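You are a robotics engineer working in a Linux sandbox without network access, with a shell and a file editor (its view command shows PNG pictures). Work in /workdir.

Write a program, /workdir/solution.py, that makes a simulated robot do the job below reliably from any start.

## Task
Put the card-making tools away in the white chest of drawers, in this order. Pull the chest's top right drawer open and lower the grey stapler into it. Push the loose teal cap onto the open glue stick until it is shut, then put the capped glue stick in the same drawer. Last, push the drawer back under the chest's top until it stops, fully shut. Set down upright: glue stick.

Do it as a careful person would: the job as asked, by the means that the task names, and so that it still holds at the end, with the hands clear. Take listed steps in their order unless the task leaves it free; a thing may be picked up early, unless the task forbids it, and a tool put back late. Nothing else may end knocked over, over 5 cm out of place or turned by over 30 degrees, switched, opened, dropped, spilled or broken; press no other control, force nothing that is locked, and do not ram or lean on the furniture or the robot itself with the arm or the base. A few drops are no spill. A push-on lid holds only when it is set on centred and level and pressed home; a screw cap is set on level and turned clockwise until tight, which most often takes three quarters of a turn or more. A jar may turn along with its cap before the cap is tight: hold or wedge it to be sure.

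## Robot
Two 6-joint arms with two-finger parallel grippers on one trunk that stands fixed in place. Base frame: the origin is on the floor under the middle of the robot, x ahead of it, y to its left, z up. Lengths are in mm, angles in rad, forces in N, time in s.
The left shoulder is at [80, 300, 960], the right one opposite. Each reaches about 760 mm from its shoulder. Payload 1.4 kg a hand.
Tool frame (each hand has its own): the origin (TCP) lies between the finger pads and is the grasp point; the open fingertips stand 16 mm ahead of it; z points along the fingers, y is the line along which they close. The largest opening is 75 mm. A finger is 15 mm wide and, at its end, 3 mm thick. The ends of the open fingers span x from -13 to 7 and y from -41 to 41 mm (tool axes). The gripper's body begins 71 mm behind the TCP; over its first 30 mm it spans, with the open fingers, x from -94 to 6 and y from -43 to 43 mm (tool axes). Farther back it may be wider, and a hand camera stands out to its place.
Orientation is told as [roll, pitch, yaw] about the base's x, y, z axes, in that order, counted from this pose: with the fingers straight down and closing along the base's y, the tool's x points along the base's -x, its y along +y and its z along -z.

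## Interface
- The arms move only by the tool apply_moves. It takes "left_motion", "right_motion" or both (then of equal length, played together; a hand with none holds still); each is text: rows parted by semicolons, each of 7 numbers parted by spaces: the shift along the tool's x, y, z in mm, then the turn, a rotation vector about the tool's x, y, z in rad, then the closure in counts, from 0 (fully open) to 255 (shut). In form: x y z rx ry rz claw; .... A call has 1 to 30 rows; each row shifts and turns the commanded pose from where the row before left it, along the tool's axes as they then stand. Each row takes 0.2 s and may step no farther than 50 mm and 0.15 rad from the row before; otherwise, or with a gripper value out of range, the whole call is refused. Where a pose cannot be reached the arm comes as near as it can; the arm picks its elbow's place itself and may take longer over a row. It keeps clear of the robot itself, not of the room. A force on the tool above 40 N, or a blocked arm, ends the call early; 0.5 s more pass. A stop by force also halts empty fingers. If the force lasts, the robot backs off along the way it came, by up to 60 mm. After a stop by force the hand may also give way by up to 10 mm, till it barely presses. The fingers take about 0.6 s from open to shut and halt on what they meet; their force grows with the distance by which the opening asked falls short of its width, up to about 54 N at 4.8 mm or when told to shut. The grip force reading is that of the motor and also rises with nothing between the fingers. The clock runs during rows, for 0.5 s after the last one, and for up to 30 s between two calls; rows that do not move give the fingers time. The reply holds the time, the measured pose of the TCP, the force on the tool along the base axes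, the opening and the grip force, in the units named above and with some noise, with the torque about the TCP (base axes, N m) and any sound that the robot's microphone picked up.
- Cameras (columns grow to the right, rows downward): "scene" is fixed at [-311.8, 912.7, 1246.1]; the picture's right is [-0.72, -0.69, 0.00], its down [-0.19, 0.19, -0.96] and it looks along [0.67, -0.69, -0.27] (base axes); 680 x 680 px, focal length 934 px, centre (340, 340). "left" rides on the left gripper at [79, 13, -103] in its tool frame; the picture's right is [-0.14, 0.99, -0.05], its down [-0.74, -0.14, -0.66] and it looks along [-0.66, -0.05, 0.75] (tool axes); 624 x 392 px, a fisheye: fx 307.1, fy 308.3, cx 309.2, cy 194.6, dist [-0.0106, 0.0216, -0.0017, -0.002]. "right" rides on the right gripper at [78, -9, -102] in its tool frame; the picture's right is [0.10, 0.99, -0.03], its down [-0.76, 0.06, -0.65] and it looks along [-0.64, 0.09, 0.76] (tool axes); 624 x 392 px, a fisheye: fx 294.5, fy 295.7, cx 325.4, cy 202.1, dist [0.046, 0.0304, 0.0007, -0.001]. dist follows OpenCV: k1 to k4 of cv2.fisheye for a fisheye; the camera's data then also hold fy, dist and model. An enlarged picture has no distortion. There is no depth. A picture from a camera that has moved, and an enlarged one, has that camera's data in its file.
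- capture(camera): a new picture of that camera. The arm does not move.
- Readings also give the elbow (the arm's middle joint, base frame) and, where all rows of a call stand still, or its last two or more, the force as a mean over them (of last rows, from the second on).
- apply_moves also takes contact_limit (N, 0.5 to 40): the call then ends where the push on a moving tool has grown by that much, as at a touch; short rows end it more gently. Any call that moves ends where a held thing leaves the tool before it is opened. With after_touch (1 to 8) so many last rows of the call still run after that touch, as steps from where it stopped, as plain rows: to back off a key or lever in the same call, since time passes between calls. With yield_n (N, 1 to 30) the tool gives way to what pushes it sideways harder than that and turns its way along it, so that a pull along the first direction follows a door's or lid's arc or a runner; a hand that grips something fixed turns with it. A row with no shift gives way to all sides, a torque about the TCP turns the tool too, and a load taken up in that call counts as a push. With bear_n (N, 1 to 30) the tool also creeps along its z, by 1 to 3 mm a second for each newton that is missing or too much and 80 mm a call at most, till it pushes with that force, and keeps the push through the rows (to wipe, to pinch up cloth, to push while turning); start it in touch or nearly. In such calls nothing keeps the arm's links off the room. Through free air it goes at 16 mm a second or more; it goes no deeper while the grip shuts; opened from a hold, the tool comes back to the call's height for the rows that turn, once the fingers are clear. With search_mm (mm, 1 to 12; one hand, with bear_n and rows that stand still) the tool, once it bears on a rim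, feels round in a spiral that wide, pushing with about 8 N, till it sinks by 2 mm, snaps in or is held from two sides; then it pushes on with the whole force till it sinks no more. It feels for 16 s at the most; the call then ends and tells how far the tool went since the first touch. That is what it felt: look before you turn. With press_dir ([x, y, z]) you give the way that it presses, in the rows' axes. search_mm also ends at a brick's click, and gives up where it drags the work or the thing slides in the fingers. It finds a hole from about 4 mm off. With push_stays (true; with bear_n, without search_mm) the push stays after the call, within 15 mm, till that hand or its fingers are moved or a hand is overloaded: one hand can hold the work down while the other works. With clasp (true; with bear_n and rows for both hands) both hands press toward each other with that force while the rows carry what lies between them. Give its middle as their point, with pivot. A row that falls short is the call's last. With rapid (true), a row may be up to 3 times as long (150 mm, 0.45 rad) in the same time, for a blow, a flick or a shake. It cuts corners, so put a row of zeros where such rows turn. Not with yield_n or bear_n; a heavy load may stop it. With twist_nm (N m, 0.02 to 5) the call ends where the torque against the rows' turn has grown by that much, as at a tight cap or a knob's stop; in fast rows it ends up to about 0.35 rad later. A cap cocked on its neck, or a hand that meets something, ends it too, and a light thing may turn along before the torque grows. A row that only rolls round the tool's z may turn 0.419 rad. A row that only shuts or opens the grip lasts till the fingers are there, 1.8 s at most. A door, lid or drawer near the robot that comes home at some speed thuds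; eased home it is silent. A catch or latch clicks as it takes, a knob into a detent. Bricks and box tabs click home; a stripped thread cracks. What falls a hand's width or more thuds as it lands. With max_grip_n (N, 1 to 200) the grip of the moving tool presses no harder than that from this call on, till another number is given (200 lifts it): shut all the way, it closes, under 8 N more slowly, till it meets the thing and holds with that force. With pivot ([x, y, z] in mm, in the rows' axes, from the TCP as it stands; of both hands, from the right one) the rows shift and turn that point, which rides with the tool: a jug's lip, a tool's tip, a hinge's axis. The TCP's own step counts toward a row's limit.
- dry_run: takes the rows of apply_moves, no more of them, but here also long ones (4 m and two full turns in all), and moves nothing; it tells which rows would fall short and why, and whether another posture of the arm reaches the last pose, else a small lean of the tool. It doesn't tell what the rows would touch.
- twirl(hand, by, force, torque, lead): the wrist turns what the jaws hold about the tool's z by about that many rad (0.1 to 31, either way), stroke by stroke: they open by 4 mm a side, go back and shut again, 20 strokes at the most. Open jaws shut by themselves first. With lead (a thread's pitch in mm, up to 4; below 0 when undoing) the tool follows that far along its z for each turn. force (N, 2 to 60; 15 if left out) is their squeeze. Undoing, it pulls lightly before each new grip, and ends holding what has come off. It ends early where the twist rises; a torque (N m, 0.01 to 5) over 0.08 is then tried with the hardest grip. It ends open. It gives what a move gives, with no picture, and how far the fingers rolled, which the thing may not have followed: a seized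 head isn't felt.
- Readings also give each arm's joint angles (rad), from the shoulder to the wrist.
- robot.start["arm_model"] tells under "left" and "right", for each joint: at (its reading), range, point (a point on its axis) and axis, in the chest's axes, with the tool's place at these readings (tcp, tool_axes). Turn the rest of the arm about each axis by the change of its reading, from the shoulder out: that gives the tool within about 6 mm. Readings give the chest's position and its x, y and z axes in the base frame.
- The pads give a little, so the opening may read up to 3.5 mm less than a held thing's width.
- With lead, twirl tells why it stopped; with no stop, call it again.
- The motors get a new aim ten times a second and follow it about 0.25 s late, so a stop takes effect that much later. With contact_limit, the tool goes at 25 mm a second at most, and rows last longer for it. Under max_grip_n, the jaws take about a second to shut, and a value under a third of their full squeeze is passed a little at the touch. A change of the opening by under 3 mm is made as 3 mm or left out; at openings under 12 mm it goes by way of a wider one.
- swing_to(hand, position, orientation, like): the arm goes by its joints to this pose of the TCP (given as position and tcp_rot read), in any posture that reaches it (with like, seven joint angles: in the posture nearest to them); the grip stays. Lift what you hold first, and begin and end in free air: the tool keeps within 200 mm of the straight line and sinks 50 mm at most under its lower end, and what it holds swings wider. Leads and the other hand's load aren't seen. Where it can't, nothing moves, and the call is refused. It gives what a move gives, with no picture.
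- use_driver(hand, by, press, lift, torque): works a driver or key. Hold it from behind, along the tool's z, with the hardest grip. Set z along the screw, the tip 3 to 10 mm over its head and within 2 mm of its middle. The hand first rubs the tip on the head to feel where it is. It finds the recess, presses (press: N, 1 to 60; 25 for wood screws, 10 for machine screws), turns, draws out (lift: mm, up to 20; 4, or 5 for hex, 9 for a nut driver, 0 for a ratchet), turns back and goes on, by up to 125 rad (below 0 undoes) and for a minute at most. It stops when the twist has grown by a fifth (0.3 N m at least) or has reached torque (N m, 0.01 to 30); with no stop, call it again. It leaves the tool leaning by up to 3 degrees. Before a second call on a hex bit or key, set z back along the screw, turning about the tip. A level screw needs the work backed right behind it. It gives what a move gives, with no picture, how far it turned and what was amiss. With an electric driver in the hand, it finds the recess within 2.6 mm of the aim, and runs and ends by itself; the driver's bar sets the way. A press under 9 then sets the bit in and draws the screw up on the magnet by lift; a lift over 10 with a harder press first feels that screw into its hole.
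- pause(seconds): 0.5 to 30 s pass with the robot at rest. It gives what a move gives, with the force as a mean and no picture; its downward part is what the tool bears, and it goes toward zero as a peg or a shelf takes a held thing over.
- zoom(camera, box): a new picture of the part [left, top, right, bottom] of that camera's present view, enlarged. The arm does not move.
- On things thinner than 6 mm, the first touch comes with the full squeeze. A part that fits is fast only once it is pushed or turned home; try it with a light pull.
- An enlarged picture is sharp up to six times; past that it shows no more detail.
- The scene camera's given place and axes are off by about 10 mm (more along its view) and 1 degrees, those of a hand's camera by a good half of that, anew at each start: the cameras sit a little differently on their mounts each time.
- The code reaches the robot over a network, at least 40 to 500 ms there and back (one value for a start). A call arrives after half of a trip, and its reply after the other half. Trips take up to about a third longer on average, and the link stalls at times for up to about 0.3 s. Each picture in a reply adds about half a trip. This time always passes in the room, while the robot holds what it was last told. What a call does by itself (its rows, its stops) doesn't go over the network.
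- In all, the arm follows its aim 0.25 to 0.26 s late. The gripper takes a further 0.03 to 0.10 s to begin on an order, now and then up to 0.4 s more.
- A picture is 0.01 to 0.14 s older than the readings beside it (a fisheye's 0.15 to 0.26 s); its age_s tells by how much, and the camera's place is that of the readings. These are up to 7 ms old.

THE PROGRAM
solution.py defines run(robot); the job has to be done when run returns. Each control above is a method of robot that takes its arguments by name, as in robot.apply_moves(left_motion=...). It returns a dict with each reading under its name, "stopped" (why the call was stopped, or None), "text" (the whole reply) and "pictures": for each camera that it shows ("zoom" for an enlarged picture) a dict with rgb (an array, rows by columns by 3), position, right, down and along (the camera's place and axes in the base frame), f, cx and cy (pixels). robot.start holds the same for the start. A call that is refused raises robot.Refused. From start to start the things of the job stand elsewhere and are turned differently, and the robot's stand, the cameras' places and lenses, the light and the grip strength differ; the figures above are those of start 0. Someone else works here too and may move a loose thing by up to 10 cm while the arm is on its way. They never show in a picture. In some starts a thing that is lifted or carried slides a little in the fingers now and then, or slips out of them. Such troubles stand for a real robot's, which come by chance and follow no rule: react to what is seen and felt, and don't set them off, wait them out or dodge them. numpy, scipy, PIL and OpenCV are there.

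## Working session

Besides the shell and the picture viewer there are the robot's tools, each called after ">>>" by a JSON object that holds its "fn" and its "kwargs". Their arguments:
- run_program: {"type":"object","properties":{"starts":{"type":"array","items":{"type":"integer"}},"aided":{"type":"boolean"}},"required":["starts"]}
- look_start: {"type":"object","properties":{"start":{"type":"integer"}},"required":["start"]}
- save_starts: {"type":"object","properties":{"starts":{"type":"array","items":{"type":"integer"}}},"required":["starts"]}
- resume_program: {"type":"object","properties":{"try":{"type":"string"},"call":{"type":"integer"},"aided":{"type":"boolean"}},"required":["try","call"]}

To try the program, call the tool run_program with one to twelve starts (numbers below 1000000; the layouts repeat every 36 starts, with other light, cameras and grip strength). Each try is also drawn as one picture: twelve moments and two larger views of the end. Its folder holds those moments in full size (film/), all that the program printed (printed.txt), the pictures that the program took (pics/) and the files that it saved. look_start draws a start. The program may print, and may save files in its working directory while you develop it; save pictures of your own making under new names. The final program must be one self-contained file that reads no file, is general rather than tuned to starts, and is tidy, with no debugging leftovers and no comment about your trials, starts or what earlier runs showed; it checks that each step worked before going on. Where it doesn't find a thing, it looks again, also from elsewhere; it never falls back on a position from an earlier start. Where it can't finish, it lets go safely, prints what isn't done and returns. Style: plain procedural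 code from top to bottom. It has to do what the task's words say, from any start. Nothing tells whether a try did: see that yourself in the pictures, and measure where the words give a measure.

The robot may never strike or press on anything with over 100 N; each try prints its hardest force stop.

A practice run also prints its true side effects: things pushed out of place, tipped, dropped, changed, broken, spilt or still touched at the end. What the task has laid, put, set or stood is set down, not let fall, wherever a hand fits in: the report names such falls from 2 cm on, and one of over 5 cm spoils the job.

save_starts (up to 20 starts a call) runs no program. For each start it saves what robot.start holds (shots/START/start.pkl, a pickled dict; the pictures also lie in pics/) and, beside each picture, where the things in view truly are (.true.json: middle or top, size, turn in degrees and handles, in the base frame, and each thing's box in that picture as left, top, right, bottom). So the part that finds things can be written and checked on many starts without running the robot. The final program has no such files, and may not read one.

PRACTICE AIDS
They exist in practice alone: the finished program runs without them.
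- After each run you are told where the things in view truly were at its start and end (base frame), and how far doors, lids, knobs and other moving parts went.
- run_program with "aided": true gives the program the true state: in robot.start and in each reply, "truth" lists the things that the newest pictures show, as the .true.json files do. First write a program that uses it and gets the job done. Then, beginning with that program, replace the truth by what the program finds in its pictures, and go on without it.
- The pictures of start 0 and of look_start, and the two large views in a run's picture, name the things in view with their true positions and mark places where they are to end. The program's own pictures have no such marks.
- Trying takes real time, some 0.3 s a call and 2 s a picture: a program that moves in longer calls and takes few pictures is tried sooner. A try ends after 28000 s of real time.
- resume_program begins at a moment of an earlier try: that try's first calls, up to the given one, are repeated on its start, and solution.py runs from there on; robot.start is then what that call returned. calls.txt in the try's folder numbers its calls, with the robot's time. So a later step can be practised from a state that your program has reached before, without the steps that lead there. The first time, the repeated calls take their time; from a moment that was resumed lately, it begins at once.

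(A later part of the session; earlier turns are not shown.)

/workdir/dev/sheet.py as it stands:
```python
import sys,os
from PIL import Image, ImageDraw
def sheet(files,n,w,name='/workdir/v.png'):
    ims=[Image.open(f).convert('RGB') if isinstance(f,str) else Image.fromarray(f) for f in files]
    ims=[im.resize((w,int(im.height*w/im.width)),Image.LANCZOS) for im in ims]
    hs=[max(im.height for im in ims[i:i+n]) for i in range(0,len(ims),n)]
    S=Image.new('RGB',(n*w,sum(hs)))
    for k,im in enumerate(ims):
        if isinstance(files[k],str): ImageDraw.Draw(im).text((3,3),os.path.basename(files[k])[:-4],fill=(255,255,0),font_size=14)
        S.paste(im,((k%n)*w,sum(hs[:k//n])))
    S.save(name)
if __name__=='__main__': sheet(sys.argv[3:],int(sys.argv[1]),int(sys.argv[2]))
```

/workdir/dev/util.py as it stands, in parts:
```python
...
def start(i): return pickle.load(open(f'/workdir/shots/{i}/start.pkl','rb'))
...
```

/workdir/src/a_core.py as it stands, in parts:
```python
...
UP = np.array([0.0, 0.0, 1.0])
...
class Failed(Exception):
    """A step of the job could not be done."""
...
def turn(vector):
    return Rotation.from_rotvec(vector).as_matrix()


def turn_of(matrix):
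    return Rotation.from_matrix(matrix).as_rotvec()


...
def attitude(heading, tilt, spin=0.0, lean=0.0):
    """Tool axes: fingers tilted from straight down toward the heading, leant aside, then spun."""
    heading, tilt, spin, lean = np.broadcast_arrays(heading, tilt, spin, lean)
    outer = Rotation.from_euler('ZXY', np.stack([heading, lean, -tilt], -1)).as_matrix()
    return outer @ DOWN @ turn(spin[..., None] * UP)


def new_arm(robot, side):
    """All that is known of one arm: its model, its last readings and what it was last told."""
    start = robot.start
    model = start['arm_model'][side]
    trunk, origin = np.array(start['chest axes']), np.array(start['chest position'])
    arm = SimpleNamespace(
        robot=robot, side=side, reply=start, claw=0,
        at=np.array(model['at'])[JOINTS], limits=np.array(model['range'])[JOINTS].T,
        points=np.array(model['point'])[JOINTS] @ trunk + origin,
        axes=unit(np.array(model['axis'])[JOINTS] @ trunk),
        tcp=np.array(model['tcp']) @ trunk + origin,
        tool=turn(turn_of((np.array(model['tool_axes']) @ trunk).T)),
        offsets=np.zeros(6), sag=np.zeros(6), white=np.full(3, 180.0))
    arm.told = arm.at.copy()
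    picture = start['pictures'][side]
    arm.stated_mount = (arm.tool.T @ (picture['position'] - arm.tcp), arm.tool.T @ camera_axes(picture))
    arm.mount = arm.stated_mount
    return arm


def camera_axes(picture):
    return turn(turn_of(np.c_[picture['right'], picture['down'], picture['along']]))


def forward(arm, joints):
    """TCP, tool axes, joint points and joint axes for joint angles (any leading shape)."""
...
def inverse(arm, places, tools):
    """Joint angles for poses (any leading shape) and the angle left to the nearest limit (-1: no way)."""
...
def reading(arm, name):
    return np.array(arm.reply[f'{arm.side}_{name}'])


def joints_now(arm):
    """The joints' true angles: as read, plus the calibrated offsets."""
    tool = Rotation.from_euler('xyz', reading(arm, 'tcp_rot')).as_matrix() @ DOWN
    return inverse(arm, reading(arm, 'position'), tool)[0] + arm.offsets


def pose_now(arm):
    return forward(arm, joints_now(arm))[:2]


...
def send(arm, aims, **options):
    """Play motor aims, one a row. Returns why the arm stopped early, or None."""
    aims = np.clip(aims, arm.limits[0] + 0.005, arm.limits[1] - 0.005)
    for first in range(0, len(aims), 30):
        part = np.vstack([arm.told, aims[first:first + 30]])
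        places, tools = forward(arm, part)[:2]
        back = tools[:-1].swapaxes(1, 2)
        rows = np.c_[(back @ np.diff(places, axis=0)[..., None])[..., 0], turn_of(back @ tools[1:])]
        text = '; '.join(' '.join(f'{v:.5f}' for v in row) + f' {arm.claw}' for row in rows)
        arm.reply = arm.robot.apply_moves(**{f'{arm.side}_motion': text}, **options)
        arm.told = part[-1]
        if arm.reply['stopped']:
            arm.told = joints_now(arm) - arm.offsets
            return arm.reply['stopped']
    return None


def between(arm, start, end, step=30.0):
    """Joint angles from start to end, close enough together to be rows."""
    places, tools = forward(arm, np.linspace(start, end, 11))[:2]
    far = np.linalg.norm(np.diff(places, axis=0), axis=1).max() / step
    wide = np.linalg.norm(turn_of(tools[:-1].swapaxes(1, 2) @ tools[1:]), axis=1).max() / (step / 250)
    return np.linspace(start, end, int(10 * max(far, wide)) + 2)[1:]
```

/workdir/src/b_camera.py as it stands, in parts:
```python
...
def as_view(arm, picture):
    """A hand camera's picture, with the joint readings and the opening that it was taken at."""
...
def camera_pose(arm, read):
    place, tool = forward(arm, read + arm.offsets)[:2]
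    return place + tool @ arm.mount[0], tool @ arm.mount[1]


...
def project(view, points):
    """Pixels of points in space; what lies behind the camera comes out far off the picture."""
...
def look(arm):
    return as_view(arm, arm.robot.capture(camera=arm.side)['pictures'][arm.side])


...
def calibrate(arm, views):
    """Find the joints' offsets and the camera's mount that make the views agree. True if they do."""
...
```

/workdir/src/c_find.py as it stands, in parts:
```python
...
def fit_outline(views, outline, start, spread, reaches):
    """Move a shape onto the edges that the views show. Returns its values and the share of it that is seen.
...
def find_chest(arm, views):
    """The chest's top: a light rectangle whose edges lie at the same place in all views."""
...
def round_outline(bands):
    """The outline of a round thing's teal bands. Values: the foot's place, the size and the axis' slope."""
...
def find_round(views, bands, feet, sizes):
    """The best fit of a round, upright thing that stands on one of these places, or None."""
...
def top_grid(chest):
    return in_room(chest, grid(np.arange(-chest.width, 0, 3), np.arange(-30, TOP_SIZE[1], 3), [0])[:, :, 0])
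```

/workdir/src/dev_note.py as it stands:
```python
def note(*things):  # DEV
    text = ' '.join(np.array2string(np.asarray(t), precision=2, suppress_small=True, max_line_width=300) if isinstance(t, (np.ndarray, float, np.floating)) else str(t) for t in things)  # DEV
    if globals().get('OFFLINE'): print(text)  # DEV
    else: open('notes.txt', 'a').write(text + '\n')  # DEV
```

```bash
cd /workdir && cat >> src/a_core.py <<'E'


LAG = np.array([3.0, 7.0, 7.5, 5.0, 5.5, 5.0]) / 1000  # how far friction holds a moving joint back
STIFFNESS = np.array([80.0, 80.0, 80.0, 10.0, 10.0, 10.0]) * 1000  # N mm / rad


def follow(arm, path, rest=1, **options):
    """Go through true joint angles, aiming ahead by the friction and the sag."""
    path = np.vstack([path] + [path[-1]] * rest)
    aims = []
    for joints, step in zip(path, np.diff(np.vstack([arm.goal, path]), axis=0)):
        arm.lead = np.clip(arm.lead + 3 * step, -LAG, LAG)
        aims.append(joints - arm.offsets + arm.sag + arm.lead)
    arm.goal = path[-1]
    stopped = send(arm, np.array(aims), **options)
    if stopped:
        arm.goal, arm.lead = joints_now(arm), np.zeros(6)
    return stopped


def straight(arm, start, place, tool, step):
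    """Joint angles along a straight line of the TCP, step mm apart; None if it leaves the arm's reach."""
    here, held = forward(arm, start)[:2]
    swing = turn_of(tool @ held.T)
    count = int(max(np.linalg.norm(place - here), 250 * np.linalg.norm(swing)) / step) + 1
    share = np.linspace(0, 1, count + 1)[1:, None]
    path, spare = inverse(arm, here + share * (place - here), turn(share * swing) @ held)
    return path if spare.min() >= 0 and np.abs(np.diff(np.vstack([start, path]), axis=0)).max() < 0.5 else None


def glide(arm, place, tool, step=12.0, **options):
    path = straight(arm, arm.goal, place, tool, step)
    if path is None:
        raise Failed('a place is out of reach')
    return follow(arm, path, **options)


def grip(arm, opening, force=200):
    arm.claw = int(round(np.clip(255 * (1 - opening / 75), 0, 255)))
    send(arm, np.tile(arm.told, (2, 1)), max_grip_n=force)
    return float(reading(arm, 'grip_width'))


def give_under(arm, joints, point, force):
    """How far the joints must be aimed beyond their place to press with this force at a point."""
    points, axes = forward(arm, joints)[2:]
    return np.cross(axes, point - points) @ force / STIFFNESS
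E
sed -i 's/    arm.told = arm.at.copy()/    arm.told, arm.goal, arm.lead = arm.at.copy(), arm.at.copy(), np.zeros(6)/' src/a_core.py
cat > dev/x_common.py <<'E'


import pickle
SURVEY=[(.2,270,1040,0,.25,0,0),(.1,320,1120,0,.5,.3,0),(0,230,1010,0,.15,-.35,.2),(-.1,310,1050,0,.35,-.7,-.15),
(-.2,270,1070,0,.3,0,-.35),(-.3,220,1020,0,.25,.6,0),(-.4,310,1080,0,.4,.5,.35),(-.55,260,1010,0,.15,0,.3),(-.7,280,1110,0,.45,-.4,.1),(-.8,300,1020,0,.3,-.6,0),(-.9,270,1030,0,.2,0,0),(-.9,310,1070,0,.4,-.2,.4)]
def swing(arm,place,tool):
    q,sp=inverse(arm,place,tool)
    assert sp>=0,(place,sp)
    st=follow(arm,between(arm,arm.goal,q),rest=2)
    if st:print('STOP',st)
def begin(robot):
    tr={t['name']:t for t in robot.start['truth']}
    g=np.array(tr['glue stick']['centre']);side='left' if g[1]>0 else 'right'
    arm=new_arm(robot,side)
    b=arm.points[0]*[1,1,0];a0=np.arctan2(*(g-b)[1::-1])
    p,R=pose_now(arm);az=np.arctan2(*(p-b)[1::-1])
    glide(arm,p+UP*max(0,1010-p[2]),turn(.35*np.array([np.sin(az),-np.cos(az),0]))@R,20)
    views=[]
    for da,r,z,dh,tilt,spin,lean in SURVEY:
        a=a0+da;swing(arm,b+[r*np.cos(a),r*np.sin(a),z],attitude(a+dh,tilt,spin,lean));views.append(look(arm))
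    calibrate(arm,views);arm.goal=arm.goal+arm.offsets
    return arm,views
def azimuth(arm,p):return np.arctan2(*(p-arm.points[0])[1::-1])
def scene_zoom(robot,p,size):
    c=robot.start['pictures']['scene'];l=(np.array(p)-c['position'])@camera_axes(c);x,y=l[:2]/l[2]*c['f']+[c['cx'],c['cy']];h=size/2*c['f']/l[2]
    x,y=np.clip([x,y],h,680-h)
    return robot.zoom(camera='scene',box=[int(x-h),int(y-h),int(x+h),int(y+h)])
def tru(r,*names):
    T={t['name']:t for t in r['truth']}
    return ' '.join(str((T[n]['centre'],T[n].get('tilt',T[n].get('now')))) for n in names if n in T)
def zoom_at(arm,point,size):
    whole=arm.robot.start['pictures'][arm.side]
    v=SimpleNamespace(dist=whole['dist'],focal=np.array([whole['f'],whole['fy']]),centre=np.array([whole['cx'],whole['cy']]))
    v.place,v.axes=camera_pose(arm,joints_now(arm)-arm.offsets)
    h=min(195,size/2*whole['f']/np.linalg.norm(point-v.place));c=np.clip(project(v,point),h,np.array([624,392])-h)
    return as_view(arm,arm.robot.zoom(camera=arm.side,box=[int(x) for x in np.r_[c-h,c+h]])['pictures']['zoom'])
def settle(arm,place,tool,back,tol=.7,n=8):
    q=inverse(arm,place,tool)[0]
    for k in range(n):
        e=q-joints_now(arm);d=pose_now(arm)[0]-place
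        note('settle',e*1000,d)
        if np.linalg.norm(d[:2])<tol and abs(d[2])<2:return
        arm.sag=arm.sag+e*(k>0)
        away=inverse(arm,place+back,tool)[0]+[.02,0,0,0,.02,.02]
        follow(arm,np.vstack([np.linspace(q,away,3)[1:],away,np.linspace(away,q,4)[1:]]))
E
cat > dev/e4.py <<'E'
def run(robot):
    arm,views=begin(robot);chest=find_chest(arm,views);G=top_grid(chest)
    tr={t['name']:t for t in robot.start['truth']};g=np.array(tr['glue stick']['centre'])
    G[...,2]=tr['glue stick']['foot_top_z'][0]
    s=find_round(views,OPEN_STICK,G,(80,86,92));k=find_round(views,CAP,G,(s[3],))
    H=s[3];tilt=.45;log=[]
    R=attitude(azimuth(arm,k[:3]),tilt);p=k[:3]+UP*.28*H
    swing(arm,p+UP*130,R);grip(arm,50);glide(arm,p+UP*40,R);log.append(('cap',zoom_at(arm,k[:3]+15*UP,90)))
    glide(arm,p,R,8);note(pose_now(arm)[0]-p)
    log.append(('cap',zoom_at(arm,k[:3]+15*UP,90)))
    note('grip',grip(arm,0,25),tru(arm.reply,'glue stick cap'))
    v=zoom_at(arm,k[:3]+15*UP,90);log.append(('held',v))
    k2,seen=fit_outline(views+[x[1] for x in log[:2]],round_outline(CAP),k,[3,3,3,3,1e-3,1e-3],(3,1.5,.7));note('cap',k2,seen)
    P,Rn=pose_now(arm);rel=(k2[:3]-P)@Rn;rel[1]=0;note('rel',rel)
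    glide(arm,p+UP*130,R)
    R=attitude(azimuth(arm,s[:3]),tilt);a=azimuth(arm,s[:3]);rad=np.array([np.cos(a),np.sin(a),0])
    p=s[:3]+UP*(H+10)-R@rel
    glide(arm,p+UP*25,R)
    for off in (0,):
        glide(arm,p+rad*off,R,8);settle(arm,p+rad*off,R,UP*15)
        log.append(('over',zoom_at(arm,s[:3]+H*UP,110)));note(tru(scene_zoom(robot,g+UP*25,170),'glue stick cap','glue stick'))
        for d in (8,14,20,26,32,38):
            st=glide(arm,p+rad*off-UP*d,R,3)
            note(d,st,pose_now(arm)[0]-p,reading(arm,'ft_force'),tru(scene_zoom(robot,g+UP*25,170),'glue stick cap','glue stick'))
        for f in (5,10,15,20,25,30):
            q=joints_now(arm)
            st=send(arm,np.array([arm.goal-arm.offsets+arm.sag+arm.lead+give_under(arm,q,pose_now(arm)[0],-f*UP)]*2))
            note('F',f,st,pose_now(arm)[0]-p,turn_of(pose_now(arm)[1]@R.T),reading(arm,'ft_force'),tru(scene_zoom(robot,g+UP*25,170),'glue stick cap','glue stick'),[l for l in arm.reply['text'].split('\n') if 'sound' in l.lower() or 'click' in l])
            if st:break
        glide(arm,p,R,5);note(tru(scene_zoom(robot,g+UP*25,170),'glue stick cap','glue stick'))
        log.append(('lift',zoom_at(arm,s[:3]+H*UP,130)))
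    arm.robot=None;pickle.dump((arm,views,log,s,k),open('log.pkl','wb'))
E
cat src/*.py dev/x_common.py dev/e4.py > solution.py
```

```text
(no output)
```

>>> {"fn": "run_program", "kwargs": {"starts": [0], "aided": true}}

```text
start 0: the program crashed; ended at 84 s after 65 calls; force stops 0; side effects: glue stick is still touched; glue stick/cap is still touched; picture: runs/008_start0/film.png
truly, at the start (base frame, mm): top right craft chest drawer middle [626.0, 310.0, 717.0], slid to 0.0 (shut 0.0, open 333.0); stapler middle [387.0, 442.0, 855.0], turned 55.0 degrees; glue stick middle [351.0, 506.0, 886.0], turned -15.0 degrees; dish cloth middle [657.0, 340.0, 840.0], its own corners [[436.0, 326.0, 841.0], [663.0, 126.0, 841.0], [868.0, 351.0, 840.0], [641.0, 550.0, 842.0]], 100% lying open; stapler arm middle [388.0, 443.0, 881.0], turned to -0.0 degrees (shut 0.0, open 9.0); hole punch lever middle [590.0, 581.0, 895.0], turned to -0.0 degrees (shut 0.0, open 16.0); hole punch middle [597.0, 588.0, 858.0], turned -44.0 degrees; top left craft chest drawer middle [368.0, 558.0, 717.0], slid to 0.0 (shut 0.0, open 333.0); second right craft chest drawer middle [626.0, 310.0, 544.0], slid to 0.0 (shut 0.0, open 333.0); glue stick cap middle [239.0, 537.0, 858.0], turned -54.0 degrees; second left craft chest drawer middle [368.0, 558.0, 544.0], slid to 0.0 (shut 0.0, open 333.0)
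truly, at the end (base frame, mm): top right craft chest drawer middle [626.0, 310.0, 717.0], slid to 0.0 (shut 0.0, open 333.0); stapler middle [387.0, 442.0, 855.0], turned 55.0 degrees; glue stick middle [344.0, 500.0, 886.0], turned -12.0 degrees; glue stick cap middle [343.0, 500.0, 922.0], turned -68.0 degrees; stapler arm middle [388.0, 443.0, 881.0], turned to -0.0 degrees (shut 0.0, open 9.0); top left craft chest drawer middle [368.0, 558.0, 717.0], slid to 0.0 (shut 0.0, open 333.0); hole punch lever middle [590.0, 581.0, 895.0], turned to -0.0 degrees (shut 0.0, open 16.0); hole punch middle [597.0, 588.0, 858.0], turned -44.0 degrees; dye pump middle [112.0, 724.0, 934.0], slid to -0.0 (shut 0.0, open 13.0); dish cloth middle [657.0, 340.0, 840.0], its own corners [[436.0, 326.0, 841.0], [663.0, 126.0, 841.0], [868.0, 351.0, 840.0], [641.0, 550.0, 842.0]], 100% lying open; second left craft chest drawer middle [368.0, 558.0, 544.0], slid to 0.0 (shut 0.0, open 333.0)
truly, parts that move: top right craft chest drawer slides from 0 (shut) to 333 (open) mm: 0 at the start, 0 to 0 on the way, 0 at the end; stapler arm turns from 0 (shut) to 9 (open) degrees: -0 at the start, -0 to -0 on the way, -0 at the end; hole punch lever turns from 0 (shut) to 16 (open) degrees: -0 at the start, -0 to -0 on the way, -0 at the end; top left craft chest drawer slides from 0 (shut) to 333 (open) mm: 0 at the start, 0 to 0 on the way, 0 at the end; second right craft chest drawer slides from 0 (shut) to 333 (open) mm: 0 at the start, 0 to 0 on the way, 0 at the end; second left craft chest drawer slides from 0 (shut) to 333 (open) mm: 0 at the start, 0 to 0 on the way, 0 at the end; dye pump slides from 0 (shut) to 13 (open) mm: -0 at the start, -0 to -0 on the way, -0 at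 the end; left wall cupboard door turns from 0 (shut) to 108 (open) degrees: 0 at the start, 0 to 0 on the way, 0 at the end
Traceback (most recent call last):
  File "solution.py", line 708, in run
    glide(arm,p,R,5);note(tru(scene_zoom(robot,g+UP*25,170),'glue stick cap','glue stick'))
    ~~~~~^^^^^^^^^^^
  File "solution.py", line 180, in glide
    return follow(arm, path, **options)
  File "solution.py", line 160, in follow
    stopped = send(arm, np.array(aims), **options)
  File "solution.py", line 132, in send
    arm.reply = arm.robot.apply_moves(**{f'{arm.side}_motion': text}, **options)
                ~~~~~~~~~~~~~~~~~~~~~^^^^^^^^^^^^^^^^^^^^^^^^^^^^^^^^^^^^^^^^^^^
Refused: row 1 steps farther than a row can; nothing moved
```

```bash
cd /workdir && cat runs/008_start0/notes.txt; python dev/sheet.py 6 300 runs/008_start0/pics/*zoom*.png
```

```text
calibrate 931 1144 0.66 [ 0.    0.26 -0.05  1.74 -0.79  2.16] [ 0.69 -0.39  0.14  0.34 -0.5  -0.59] 1.6
chest 488.75 [639.21  64.86 840.    -0.76 730.  ] [641.41  63.11 836.3   -0.77 739.17] 0.94
round 4 0.29 [344.44 502.58 844.44  86.84   0.    -0.  ] 0.79
round 1 0.26 [232.61 535.57 842.24  84.12   0.    -0.  ] 1.
[-0.4  -0.36  0.35]
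grip 25.8 ([239.0, 538.0, 858.0], 1)
cap [232.49 535.06 843.07  84.11   0.    -0.  ] 0.89
rel [ 7.27  0.   19.77]
settle [ 0.29  2.04 -0.13 -3.14  2.84 -1.34] [-0.39 -0.8   0.42]
settle [ -5.     1.93 -10.2    7.31  -7.69  -4.24] [-0.41 -1.08 -2.11]
settle [  3.73  -0.46   7.46 -10.28   6.35   1.75] [-0.57 -0.02  1.54]
([350.0, 505.0, 959.0], 1) ([351.0, 506.0, 886.0], 0)
8 None [ 0.01  0.37 -5.58] [0.9 0.  1.9] ([351.0, 506.0, 952.0], 1) ([351.0, 506.0, 886.0], 0)
14 None [  0.09   0.26 -11.78] [0.  0.2 1.5] ([351.0, 506.0, 946.0], 1) ([351.0, 506.0, 886.0], 0)
20 None [  0.77   0.74 -18.19] [ 0.1 -1.   2. ] ([352.0, 506.0, 940.0], 1) ([351.0, 506.0, 886.0], 0)
26 None [  2.49   2.15 -21.06] [-0.9 -1.1  2.2] ([353.0, 508.0, 937.0], 2) ([352.0, 507.0, 886.0], 0)
32 None [  5.91   4.37 -21.31] [ 0.7 -0.5  5.9] ([357.0, 510.0, 937.0], 2) ([356.0, 510.0, 886.0], 0)
38 None [ 10.78   8.31 -21.34] [3.  1.7 9.7] ([362.0, 514.0, 937.0], 4) ([362.0, 514.0, 886.0], 0)
F 5 None [ 10.19   8.59 -22.75] [ 0.03 -0.05 -0.01] [-0.5 -1.8 10.6] ([362.0, 514.0, 937.0], 3) ([362.0, 514.0, 886.0], 0) []
F 10 None [ 10.37   8.2  -24.47] [ 0.03 -0.05 -0.01] [ 0.3  1.4 15.7] ([363.0, 515.0, 937.0], 1) ([361.0, 514.0, 886.0], 0) []
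F 15 None [  9.45   7.   -26.13] [ 0.03 -0.05 -0.01] [-1.3 -1.  19.5] ([363.0, 515.0, 937.0], 0) ([361.0, 514.0, 886.0], 0) []
F 20 None [  7.59   5.56 -31.88] [ 0.02 -0.03 -0.01] [-0.1  0.4 22.4] ([363.0, 515.0, 936.0], 0) ([361.0, 514.0, 886.0], 0) []
F 25 None [  6.99   6.04 -33.86] [ 0.02 -0.03 -0.01] [-0.6 -0.1 25.4] ([344.0, 501.0, 922.0], 1) ([345.0, 500.0, 886.0], 1) []
F 30 None [-12.8   -8.85 -61.56] [-0.06  0.07 -0.01] [ 1.1  0.5 20.1] ([343.0, 500.0, 922.0], 2) ([344.0, 500.0, 886.0], 2) []
```

View /workdir/v.png

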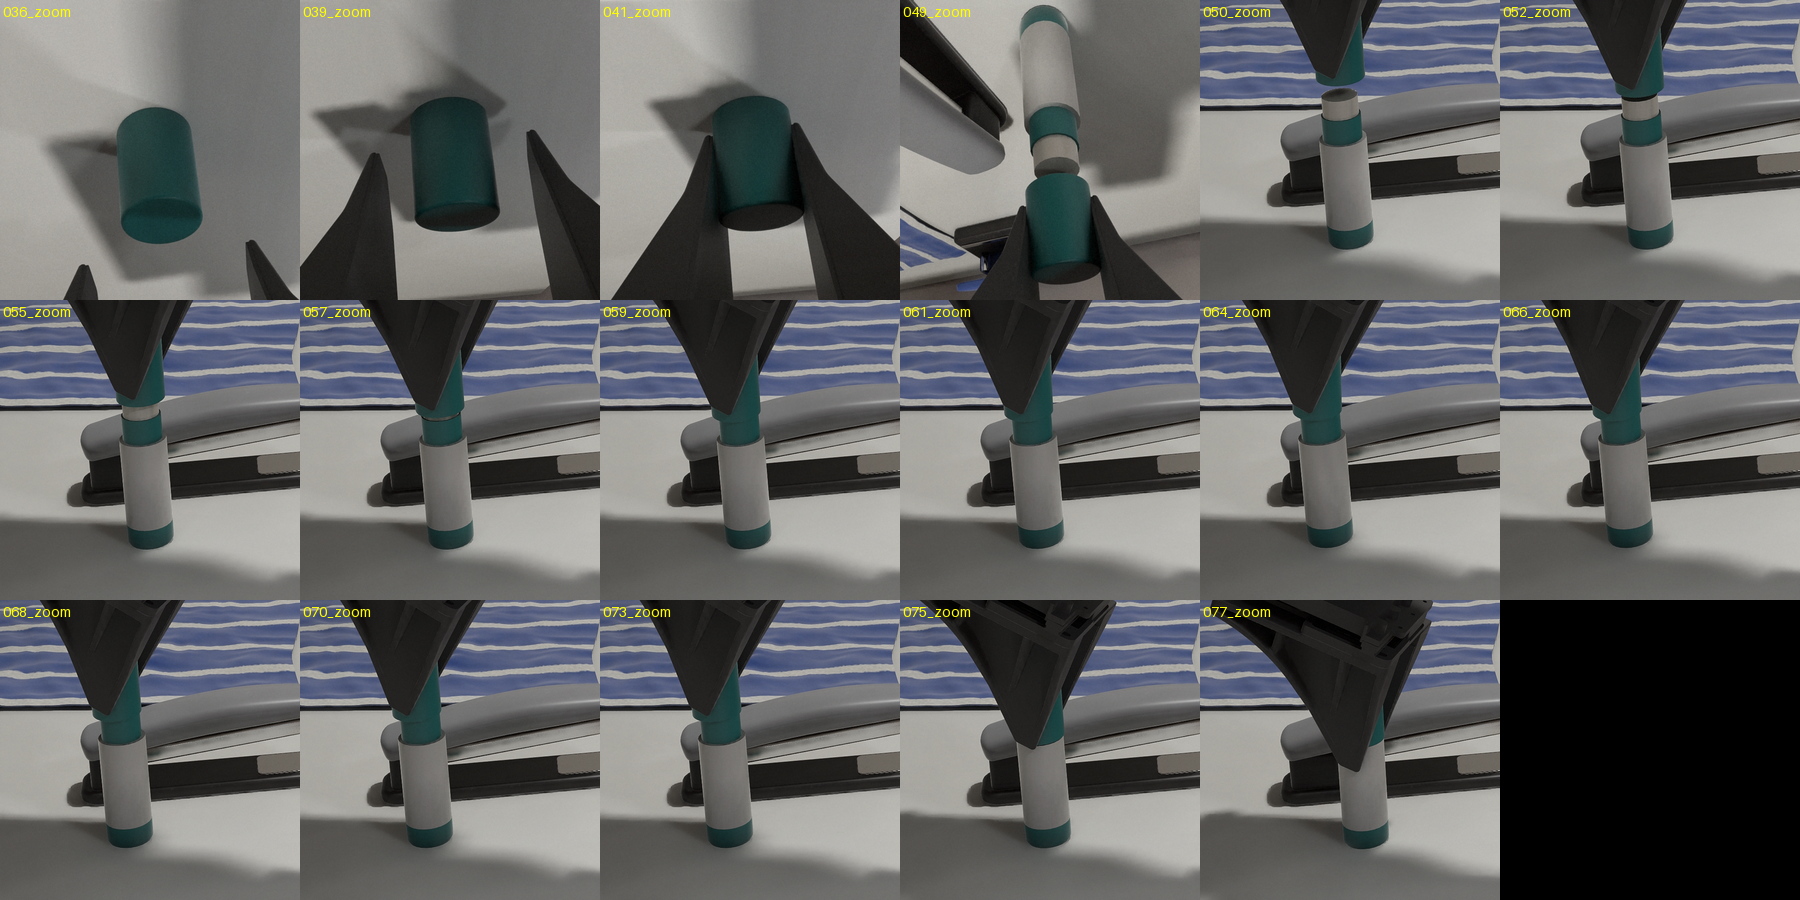

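```bash
cd /workdir && python - <<'E'
s=open('src/a_core.py').read()
s=s.replace("""    aims = np.clip(aims, arm.limits[0] + 0.005, arm.limits[1] - 0.005)
""","""    aims = np.vstack([arm.told, np.clip(aims, arm.limits[0] + 0.005, arm.limits[1] - 0.005)])
    aims = np.vstack([between(arm, start, end, 35) for start, end in zip(aims, aims[1:])])
""")
open('src/a_core.py','w').write(s)
E
cat > dev/e5.py <<'E'
def run(robot):
    arm,views=begin(robot);chest=find_chest(arm,views);G=top_grid(chest)
    tr={t['name']:t for t in robot.start['truth']};g=np.array(tr['glue stick']['centre'])
    G[...,2]=tr['glue stick']['foot_top_z'][0]
    s=find_round(views,OPEN_STICK,G,(80,86,92));k=find_round(views,CAP,G,(s[3]*.95,))
    H=s[3];far=np.linalg.norm((s[:3]-arm.points[0])[:2])>600;tilt=.85 if far else .25;log=[]
    R=attitude(azimuth(arm,k[:3]),tilt);p=k[:3]+UP*.28*H
    swing(arm,p+UP*100,R);grip(arm,50);log.append(('cap',zoom_at(arm,k[:3]+15*UP,90)));glide(arm,p+UP*40,R);log.append(('cap',zoom_at(arm,k[:3]+15*UP,90)))
    k,seen=fit_outline([x[1] for x in log],round_outline(CAP),k,[8,8,3,3,1e-3,1e-3],(8,3,1.5,.7));note('cap',k,seen);p=k[:3]+UP*.28*H
    glide(arm,p,R,8);note(pose_now(arm)[0]-p)
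    log.append(('cap',zoom_at(arm,k[:3]+15*UP,90)))
    k2,seen=fit_outline([x[1] for x in log],round_outline(CAP),k,[8,8,3,3,1e-3,1e-3],(3,1.5,.7));note('cap',k2,seen)
    note('grip',grip(arm,0,200),tru(arm.reply,'glue stick cap'))
    v=zoom_at(arm,k[:3]+15*UP,90);log.append(('held',v))
    P,Rn=pose_now(arm);rel=(k2[:3]-P)@Rn;rel[1]=0;note('rel',rel)
    glide(arm,p+UP*120,R)
    R=attitude(azimuth(arm,s[:3]),tilt);a=azimuth(arm,s[:3]);rad=np.array([np.cos(a),np.sin(a),0]);sv=[]
    for d in (-90*rad+25*UP,-60*rad-15*UP,-40*rad+15*UP):
        glide(arm,s[:3]+UP*(H+10)-R@rel+d,R,rest=2);sv.append(zoom_at(arm,s[:3]+H*UP*.6,130));log.append(('stick',sv[-1]))
    s,seen=fit_outline(sv,round_outline(OPEN_STICK),s,[8,8,3,3,1e-3,1e-3],(6,3,1.5,.7));note('stick',s,seen)
    p0=s[:3]+UP*(H+10)-R@rel;gn=g
    for off in (2,-3,4,-5,0):
        p=p0+rad*off+(gn-g)*[1,1,0]
        glide(arm,p+UP*10,R);glide(arm,p,R,8);settle(arm,p,R,UP*10,n=4)
        log.append(('over',zoom_at(arm,s[:3]+H*UP,110)));note('OFF',off,tru(scene_zoom(robot,g+UP*25,170),'glue stick cap','glue stick'))
        for d in (8,13,18,24):
            st=glide(arm,p-UP*d,R,3)
            note(d,st,pose_now(arm)[0]-p,reading(arm,'ft_force'),tru(arm.reply,'glue stick cap','glue stick'))
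        scene_zoom(robot,g+UP*25,170);log.append(('on',zoom_at(arm,s[:3]+H*UP*.7,130)))
        if off:
            glide(arm,p,R,5);gn=np.array({t['name']:t for t in arm.reply['truth']}['glue stick']['centre'])
    for f in np.arange(3,34,3):
        q=inverse(arm,np.r_[p[:2],pose_now(arm)[0][2]],R)[0]
        st=send(arm,np.linspace(arm.told,q-arm.offsets+arm.sag+arm.lead+give_under(arm,q,pose_now(arm)[0]+R@rel*[1,1,0],-f*UP),4)[[1,2,3,3]])
        note('F',f,st,pose_now(arm)[0]-p,turn_of(pose_now(arm)[1]@R.T),reading(arm,'ft_force'),tru(arm.reply,'glue stick cap','glue stick'),[l for l in arm.reply['text'].split('\n') if 'sound' in l.lower() or 'click' in l or 'short' in l])
        if st:break
    scene_zoom(robot,g+UP*25,170);log.append(('pressed',zoom_at(arm,s[:3]+H*UP*.7,130)))
    send(arm,np.linspace(arm.told,q-arm.offsets+arm.sag,15)[1:]);arm.goal=q
    note('rest',pose_now(arm)[0]-p,reading(arm,'ft_force'),tru(arm.reply,'glue stick cap','glue stick'));log.append(('rest',zoom_at(arm,s[:3]+H*UP*.7,130)))
    glide(arm,p,R,5);note(tru(scene_zoom(robot,g+UP*25,170),'glue stick cap','glue stick'))
    log.append(('lift',zoom_at(arm,s[:3]+H*UP,130)))
    arm.robot=None;pickle.dump((arm,views,log,s,k),open('log.pkl','wb'))
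E
cat src/*.py dev/x_common.py dev/e5.py > solution.py
```

```text
(no output)
```

>>> {"fn": "run_program", "kwargs": {"starts": [0,20], "aided": true}}

```text
start 0: the program ran to its end; ended at 180 s after 132 calls; force stops 0; side effects: glue stick/cap is still touched; picture: runs/009_start0/film.png
truly, at the start (base frame, mm): top right craft chest drawer middle [626.0, 310.0, 717.0], slid to 0.0 (shut 0.0, open 333.0); stapler middle [387.0, 442.0, 855.0], turned 55.0 degrees; glue stick middle [351.0, 506.0, 886.0], turned -15.0 degrees; dish cloth middle [657.0, 340.0, 840.0], its own corners [[436.0, 326.0, 841.0], [663.0, 126.0, 841.0], [868.0, 351.0, 840.0], [641.0, 550.0, 842.0]], 100% lying open; stapler arm middle [388.0, 443.0, 881.0], turned to -0.0 degrees (shut 0.0, open 9.0); hole punch lever middle [590.0, 581.0, 895.0], turned to -0.0 degrees (shut 0.0, open 16.0); hole punch middle [597.0, 588.0, 858.0], turned -44.0 degrees; top left craft chest drawer middle [368.0, 558.0, 717.0], slid to 0.0 (shut 0.0, open 333.0); second right craft chest drawer middle [626.0, 310.0, 544.0], slid to 0.0 (shut 0.0, open 333.0); glue stick cap middle [239.0, 537.0, 858.0], turned -54.0 degrees; second left craft chest drawer middle [368.0, 558.0, 544.0], slid to 0.0 (shut 0.0, open 333.0)
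truly, at the end (base frame, mm): top right craft chest drawer middle [626.0, 310.0, 717.0], slid to 0.0 (shut 0.0, open 333.0); stapler middle [387.0, 442.0, 855.0], turned 55.0 degrees; glue stick middle [352.0, 507.0, 886.0], turned -16.0 degrees; glue stick cap middle [354.0, 508.0, 964.0], turned -69.0 degrees; stapler arm middle [388.0, 443.0, 881.0], turned to -0.0 degrees (shut 0.0, open 9.0); top left craft chest drawer middle [368.0, 558.0, 717.0], slid to 0.0 (shut 0.0, open 333.0); hole punch lever middle [590.0, 581.0, 895.0], turned to -0.0 degrees (shut 0.0, open 16.0); hole punch middle [597.0, 588.0, 858.0], turned -44.0 degrees; dye pump middle [112.0, 724.0, 934.0], slid to -0.0 (shut 0.0, open 13.0); dish cloth middle [657.0, 340.0, 840.0], its own corners [[436.0, 326.0, 841.0], [663.0, 126.0, 841.0], [868.0, 351.0, 840.0], [641.0, 550.0, 842.0]], 100% lying open; second left craft chest drawer middle [368.0, 558.0, 544.0], slid to 0.0 (shut 0.0, open 333.0)
truly, parts that move: top right craft chest drawer slides from 0 (shut) to 333 (open) mm: 0 at the start, 0 to 0 on the way, 0 at the end; stapler arm turns from 0 (shut) to 9 (open) degrees: -0 at the start, -0 to -0 on the way, -0 at the end; hole punch lever turns from 0 (shut) to 16 (open) degrees: -0 at the start, -0 to -0 on the way, -0 at the end; top left craft chest drawer slides from 0 (shut) to 333 (open) mm: 0 at the start, 0 to 0 on the way, 0 at the end; second right craft chest drawer slides from 0 (shut) to 333 (open) mm: 0 at the start, 0 to 0 on the way, 0 at the end; second left craft chest drawer slides from 0 (shut) to 333 (open) mm: 0 at the start, 0 to 0 on the way, 0 at the end; dye pump slides from 0 (shut) to 13 (open) mm: -0 at the start, -0 to -0 on the way, -0 at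 the end; left wall cupboard door turns from 0 (shut) to 108 (open) degrees: 0 at the start, 0 to 0 on the way, 0 at the end

start 20: the program crashed; ended at 65 s after 41 calls; force stops 0; side effects: glue stick/cap is still touched; picture: runs/009_start20/film.png
truly, at the start (base frame, mm): top right craft chest drawer middle [386.0, -863.0, 722.0], slid to 0.0 (shut 0.0, open 333.0); stapler middle [543.0, -617.0, 860.0], turned 52.0 degrees; glue stick middle [671.0, -526.0, 891.0], turned -10.0 degrees; dish cloth middle [417.0, -892.0, 845.0], its own corners [[393.0, -672.0, 845.0], [203.0, -908.0, 846.0], [437.0, -1102.0, 845.0], [626.0, -866.0, 847.0]], 100% lying open; tea bag pocket middle [704.0, 1.0, 784.0], its own corners [[695.0, 52.0, 784.0], [656.0, -18.0, 784.0], [714.0, -50.0, 784.0], [753.0, 19.0, 784.0]], 100% lying open
truly, at the end (base frame, mm): top right craft chest drawer middle [386.0, -863.0, 722.0], slid to 0.0 (shut 0.0, open 333.0); stapler middle [543.0, -617.0, 860.0], turned 52.0 degrees; glue stick middle [671.0, -526.0, 891.0], turned -10.0 degrees; glue stick cap middle [628.0, -511.0, 976.0], turned -99.0 degrees; stapler arm middle [544.0, -616.0, 885.0], turned to -0.0 degrees (shut 0.0, open 9.0); dye pump middle [747.0, -300.0, 938.0], slid to -0.0 (shut 0.0, open 13.0); top left craft chest drawer middle [622.0, -593.0, 722.0], slid to 0.0 (shut 0.0, open 333.0); walnut dye bottle middle [760.0, -296.0, 845.0], turned -76.0 degrees; tea jug middle [852.0, -371.0, 834.0], turned 8.0 degrees; hole punch lever middle [655.0, -814.0, 899.0], turned to -0.0 degrees (shut 0.0, open 16.0); hole punch middle [662.0, -820.0, 862.0], turned -131.0 degrees; mug middle [958.0, -487.0, 832.0], turned -140.0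 degrees; paper offcut middle [588.0, -177.0, 784.0], its own corners [[538.0, -141.0, 784.0], [620.0, -229.0, 784.0], [638.0, -212.0, 784.0], [557.0, -124.0, 784.0]], 100% lying open; card blank middle [712.0, -165.0, 784.0], its own corners [[714.0, -92.0, 784.0], [641.0, -187.0, 784.0], [709.0, -239.0, 784.0], [782.0, -143.0, 784.0]], 100% lying open; teaspoon middle [947.0, -272.0, 791.0], turned -129.0 degrees; tea bag pocket middle [704.0, 1.0, 784.0], its own corners [[695.0, 52.0, 784.0], [656.0, -18.0, 784.0], [714.0, -50.0, 784.0], [753.0, 19.0, 784.0]], 100% lying open
truly, parts that move: top right craft chest drawer slides from 0 (shut) to 333 (open) mm: 0 at the start, 0 to 0 on the way, 0 at the end; stapler arm turns from 0 (shut) to 9 (open) degrees: -0 at the start, -0 to -0 on the way, -0 at the end; dye pump slides from 0 (shut) to 13 (open) mm: -0 at the start, -0 to -0 on the way, -0 at the end; top left craft chest drawer slides from 0 (shut) to 333 (open) mm: 0 at the start, 0 to 0 on the way, 0 at the end; hole punch lever turns from 0 (shut) to 16 (open) degrees: -0 at the start, -0 to -0 on the way, -0 at the end; second left craft chest drawer slides from 0 (shut) to 333 (open) mm: 0 at the start, 0 to 0 on the way, 0 at the end
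Traceback (most recent call last):
  File "solution.py", line 703, in run
    glide(arm,p+UP*10,R);glide(arm,p,R,8);settle(arm,p,R,UP*10,n=4)
    ~~~~~^^^^^^^^^^^^^^^
  File "solution.py", line 180, in glide
    raise Failed('a place is out of reach')
<run_path>.Failed: a place is out of reach
```

```bash
cd /workdir && grep -v settle runs/009_start0/notes.txt | sed 's/\.0\b//g; s/None//; s/  */ /g'; cat runs/009_start20/notes.txt; python dev/sheet.py 9 200 runs/009_start0/pics/*zoom*.png runs/009_start20/pics/*zoom*.png
```

```text
calibrate 972 1176 0.68 [ 0. -0.2 -0.04 2.19 -0.72 2.19] [ 0.75 -0.35 0.16 0.62 -0.92 -0.62] 1.76
chest 493.86 [639.21 64.86 840. -0.76 730. ] [639.28 63.15 839.94 -0.77 736.79] 0.94
round 4 0.3 [341.84 501.54 847.46 86.37 0. -0. ] 0.78
round 1 0.27 [230.55 534.6 843.99 83.85 0. -0. ] 0.99
cap [231. 534.17 845.51 87.83 0. -0. ] 0.99
[-0.01 -1.53 0.43]
cap [231.01 533.83 845.92 87.74 0. -0. ] 0.9
grip 25.6 ([239, 538, 858], 0)
rel [ 4.27 0. 23.48]
stick [342.61 501.3 847.23 88.61 0. -0. ] 0.52
OFF 2 ([353, 506, 955], 0) ([351, 506, 886], 0)
8 [ 0.48 -0.31 -7.99] [3. 1.3 3. ] ([353, 506, 948], 0) ([351, 506, 886], 0)
13 [ 0.29 -0.22 -8.31] [4.5 2.3 6.3] ([353, 506, 948], 1) ([351, 506, 886], 0)
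18 [ 0.31 -0.39 -16.33] [ 1.7 -0.1 1.8] ([353, 506, 940], 1) ([352, 506, 886], 0)
24 [ 0.62 -0.18 -19.88] [1.4 1. 2.7] ([353, 507, 937], 1) ([352, 507, 886], 0)
OFF -3 ([350, 503, 955], 1) ([352, 507, 886], 0)
8 [ 0.77 -0.33 -8. ] [ 0.9 -1.2 2.6] ([350, 504, 948], 1) ([352, 507, 886], 0)
13 [ 2.3 1.09 -13.01] [ 0. -0.1 2. ] ([352, 506, 943], 1) ([352, 507, 886], 0)
18 [ 0.53 1.38 -20.08] [-1.3 -2.2 1.7] ([350, 506, 937], 1) ([352, 507, 886], 0)
24 [ 0.24 1.3 -24.73] [-0.2 -0.8 2.9] ([351, 507, 933], 2) ([352, 507, 886], 0)
OFF 4 ([357, 510, 961], 3) ([352, 506, 886], 0)
8 [ 0.87 1.08 -3.83] [1.5 0.5 1.8] ([357, 509, 953], 3) ([352, 506, 886], 0)
13 [ 1.19 1.48 -6.74] [3.8 1. 4.1] ([357, 510, 950], 3) ([352, 506, 886], 0)
18 [ 1.1 1.48 -7.09] [4.7 2. 8.1] ([357, 510, 950], 3) ([352, 507, 886], 0)
24 [ 0.22 1.28 -7.59] [2.9 0.7 8.4] ([356, 509, 950], 4) ([352, 507, 886], 0)
OFF -5 ([348, 503, 955], 2) ([352, 506, 886], 0)
8 [ 0.29 0.15 -8.94] [ 0.1 -0.4 1.7] ([349, 503, 948], 3) ([352, 506, 886], 0)
13 [ 2.6 2.35 -9.24] [ 1.2 -0.8 4.2] ([352, 505, 948], 3) ([353, 507, 887], 2)
18 [ 10.35 8.6 -11.13] [1.8 0.9 5.8] ([359, 513, 947], 6) ([358, 511, 887], 9)
24 [ 2.95 2.78 -21.64] [ 0.7 -1.2 4.5] ([352, 506, 936], 3) ([353, 507, 886], 1)
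OFF 0 ([352, 507, 958], 2) ([352, 507, 886], 0)
8 [-0.98 -0.98 -6.38] [3.9 1.6 0.8] ([352, 506, 950], 2) ([352, 507, 886], 0)
13 [ -0.16 -0.18 -10.12] [3.2 0.8 0.8] ([353, 507, 946], 3) ([352, 507, 886], 0)
18 [ -0.05 -0.26 -15.24] [2.4 1. 1.3] ([353, 507, 942], 3) ([352, 507, 886], 0)
24 [ 0.27 -0.14 -19.87] [2.9 0.5 2.9] ([353, 507, 937], 3) ([352, 507, 886], 0)
F 3 [ -0.62 -0.16 -20.04] [ 0. -0.01 -0. ] [0.2 0. 1.6] ([352, 507, 937], 3) ([352, 507, 886], 0) []
F 6 [ -2.02 -1.06 -20.68] [ 0. 0. -0.] [1.1 0.6 5.4] ([351, 506, 937], 2) ([351, 506, 886], 2) []
F 9 [ -1.63 -1.14 -21.2 ] [ 0. 0. -0.] [2.1 0.8 9.4] ([351, 506, 937], 2) ([351, 506, 886], 1) []
F 12 [ -2.42 -0.96 -21.29] [ 0. 0. -0.] [ 0.6 -0.8 11.3] ([351, 506, 937], 2) ([351, 506, 886], 1) []
F 15 [ -3.6 -0.88 -21.73] [-0. 0.01 -0. ] [-0.7 0.1 12.5] ([350, 506, 937], 2) ([351, 506, 887], 2) []
F 18 [ -3.31 -1.17 -22.23] [-0. 0.01 -0. ] [ 2. 0.9 17.8] ([350, 506, 937], 2) ([351, 506, 887], 2) []
F 21 [ -3.91 -1.67 -22.55] [-0. 0. -0.] [ 0.9 0. 19.6] ([349, 506, 937], 2) ([350, 506, 887], 2) []
F 24 [ -4.41 -1.86 -23.62] [-0. 0.01 -0. ] [ 1.2 -0.8 22.1] ([350, 506, 937], 2) ([350, 506, 887], 2) []
F 27 [ -5.11 -2.56 -26.24] [-0.01 0.02 -0. ] [-0.3 0.1 25.5] ([350, 506, 937], 2) ([350, 506, 887], 2) []
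F 30 [ -3.49 -1.66 -28.88] [-0.01 0.01 -0. ] [-1.4 -0.7 27.6] ([352, 507, 937], 3) ([352, 506, 886], 0) []
F 33 [ -3.19 -1.75 -29.72] [-0.01 0. -0.01] [ 1.4 0.2 31.9] ([352, 507, 937], 2) ([352, 506, 886], 0) []
rest [ 0.08 -0.35 -20.24] [-1.1 -0.5 1.1] ([352, 507, 937], 2) ([352, 507, 886], 0)
([354, 508, 964], 2) ([352, 507, 886], 0)
calibrate 1473 1788 0.8 [ 0.    0.2   0.21 -2.26  1.05 -1.6 ] [-0.82 -0.83  0.97  0.06 -0.69 -0.22] 1.73
chest 534.59 [ 137.81 -895.05  840.     -2.3   730.  ] [ 143.97 -911.34  840.38   -2.28  736.14] 0.96
round 4 0.35 [ 673.33 -529.08  842.26   86.83    0.      0.  ] 0.92
round 1 0.38 [ 601.98 -462.54  841.34   80.97    0.      0.  ] 1.
cap [ 599.17 -461.72  844.63   83.53    0.      0.  ] 0.87
[0.28 0.84 2.17]
cap [ 604.93 -462.95  841.24   87.63    0.      0.  ] 0.82
grip 25.8 ([598.0, -458.0, 862.0], 0)
rel [18.24  0.   23.75]
stick [ 678.21 -532.21  843.45   87.77    0.      0.  ] 0.67
```

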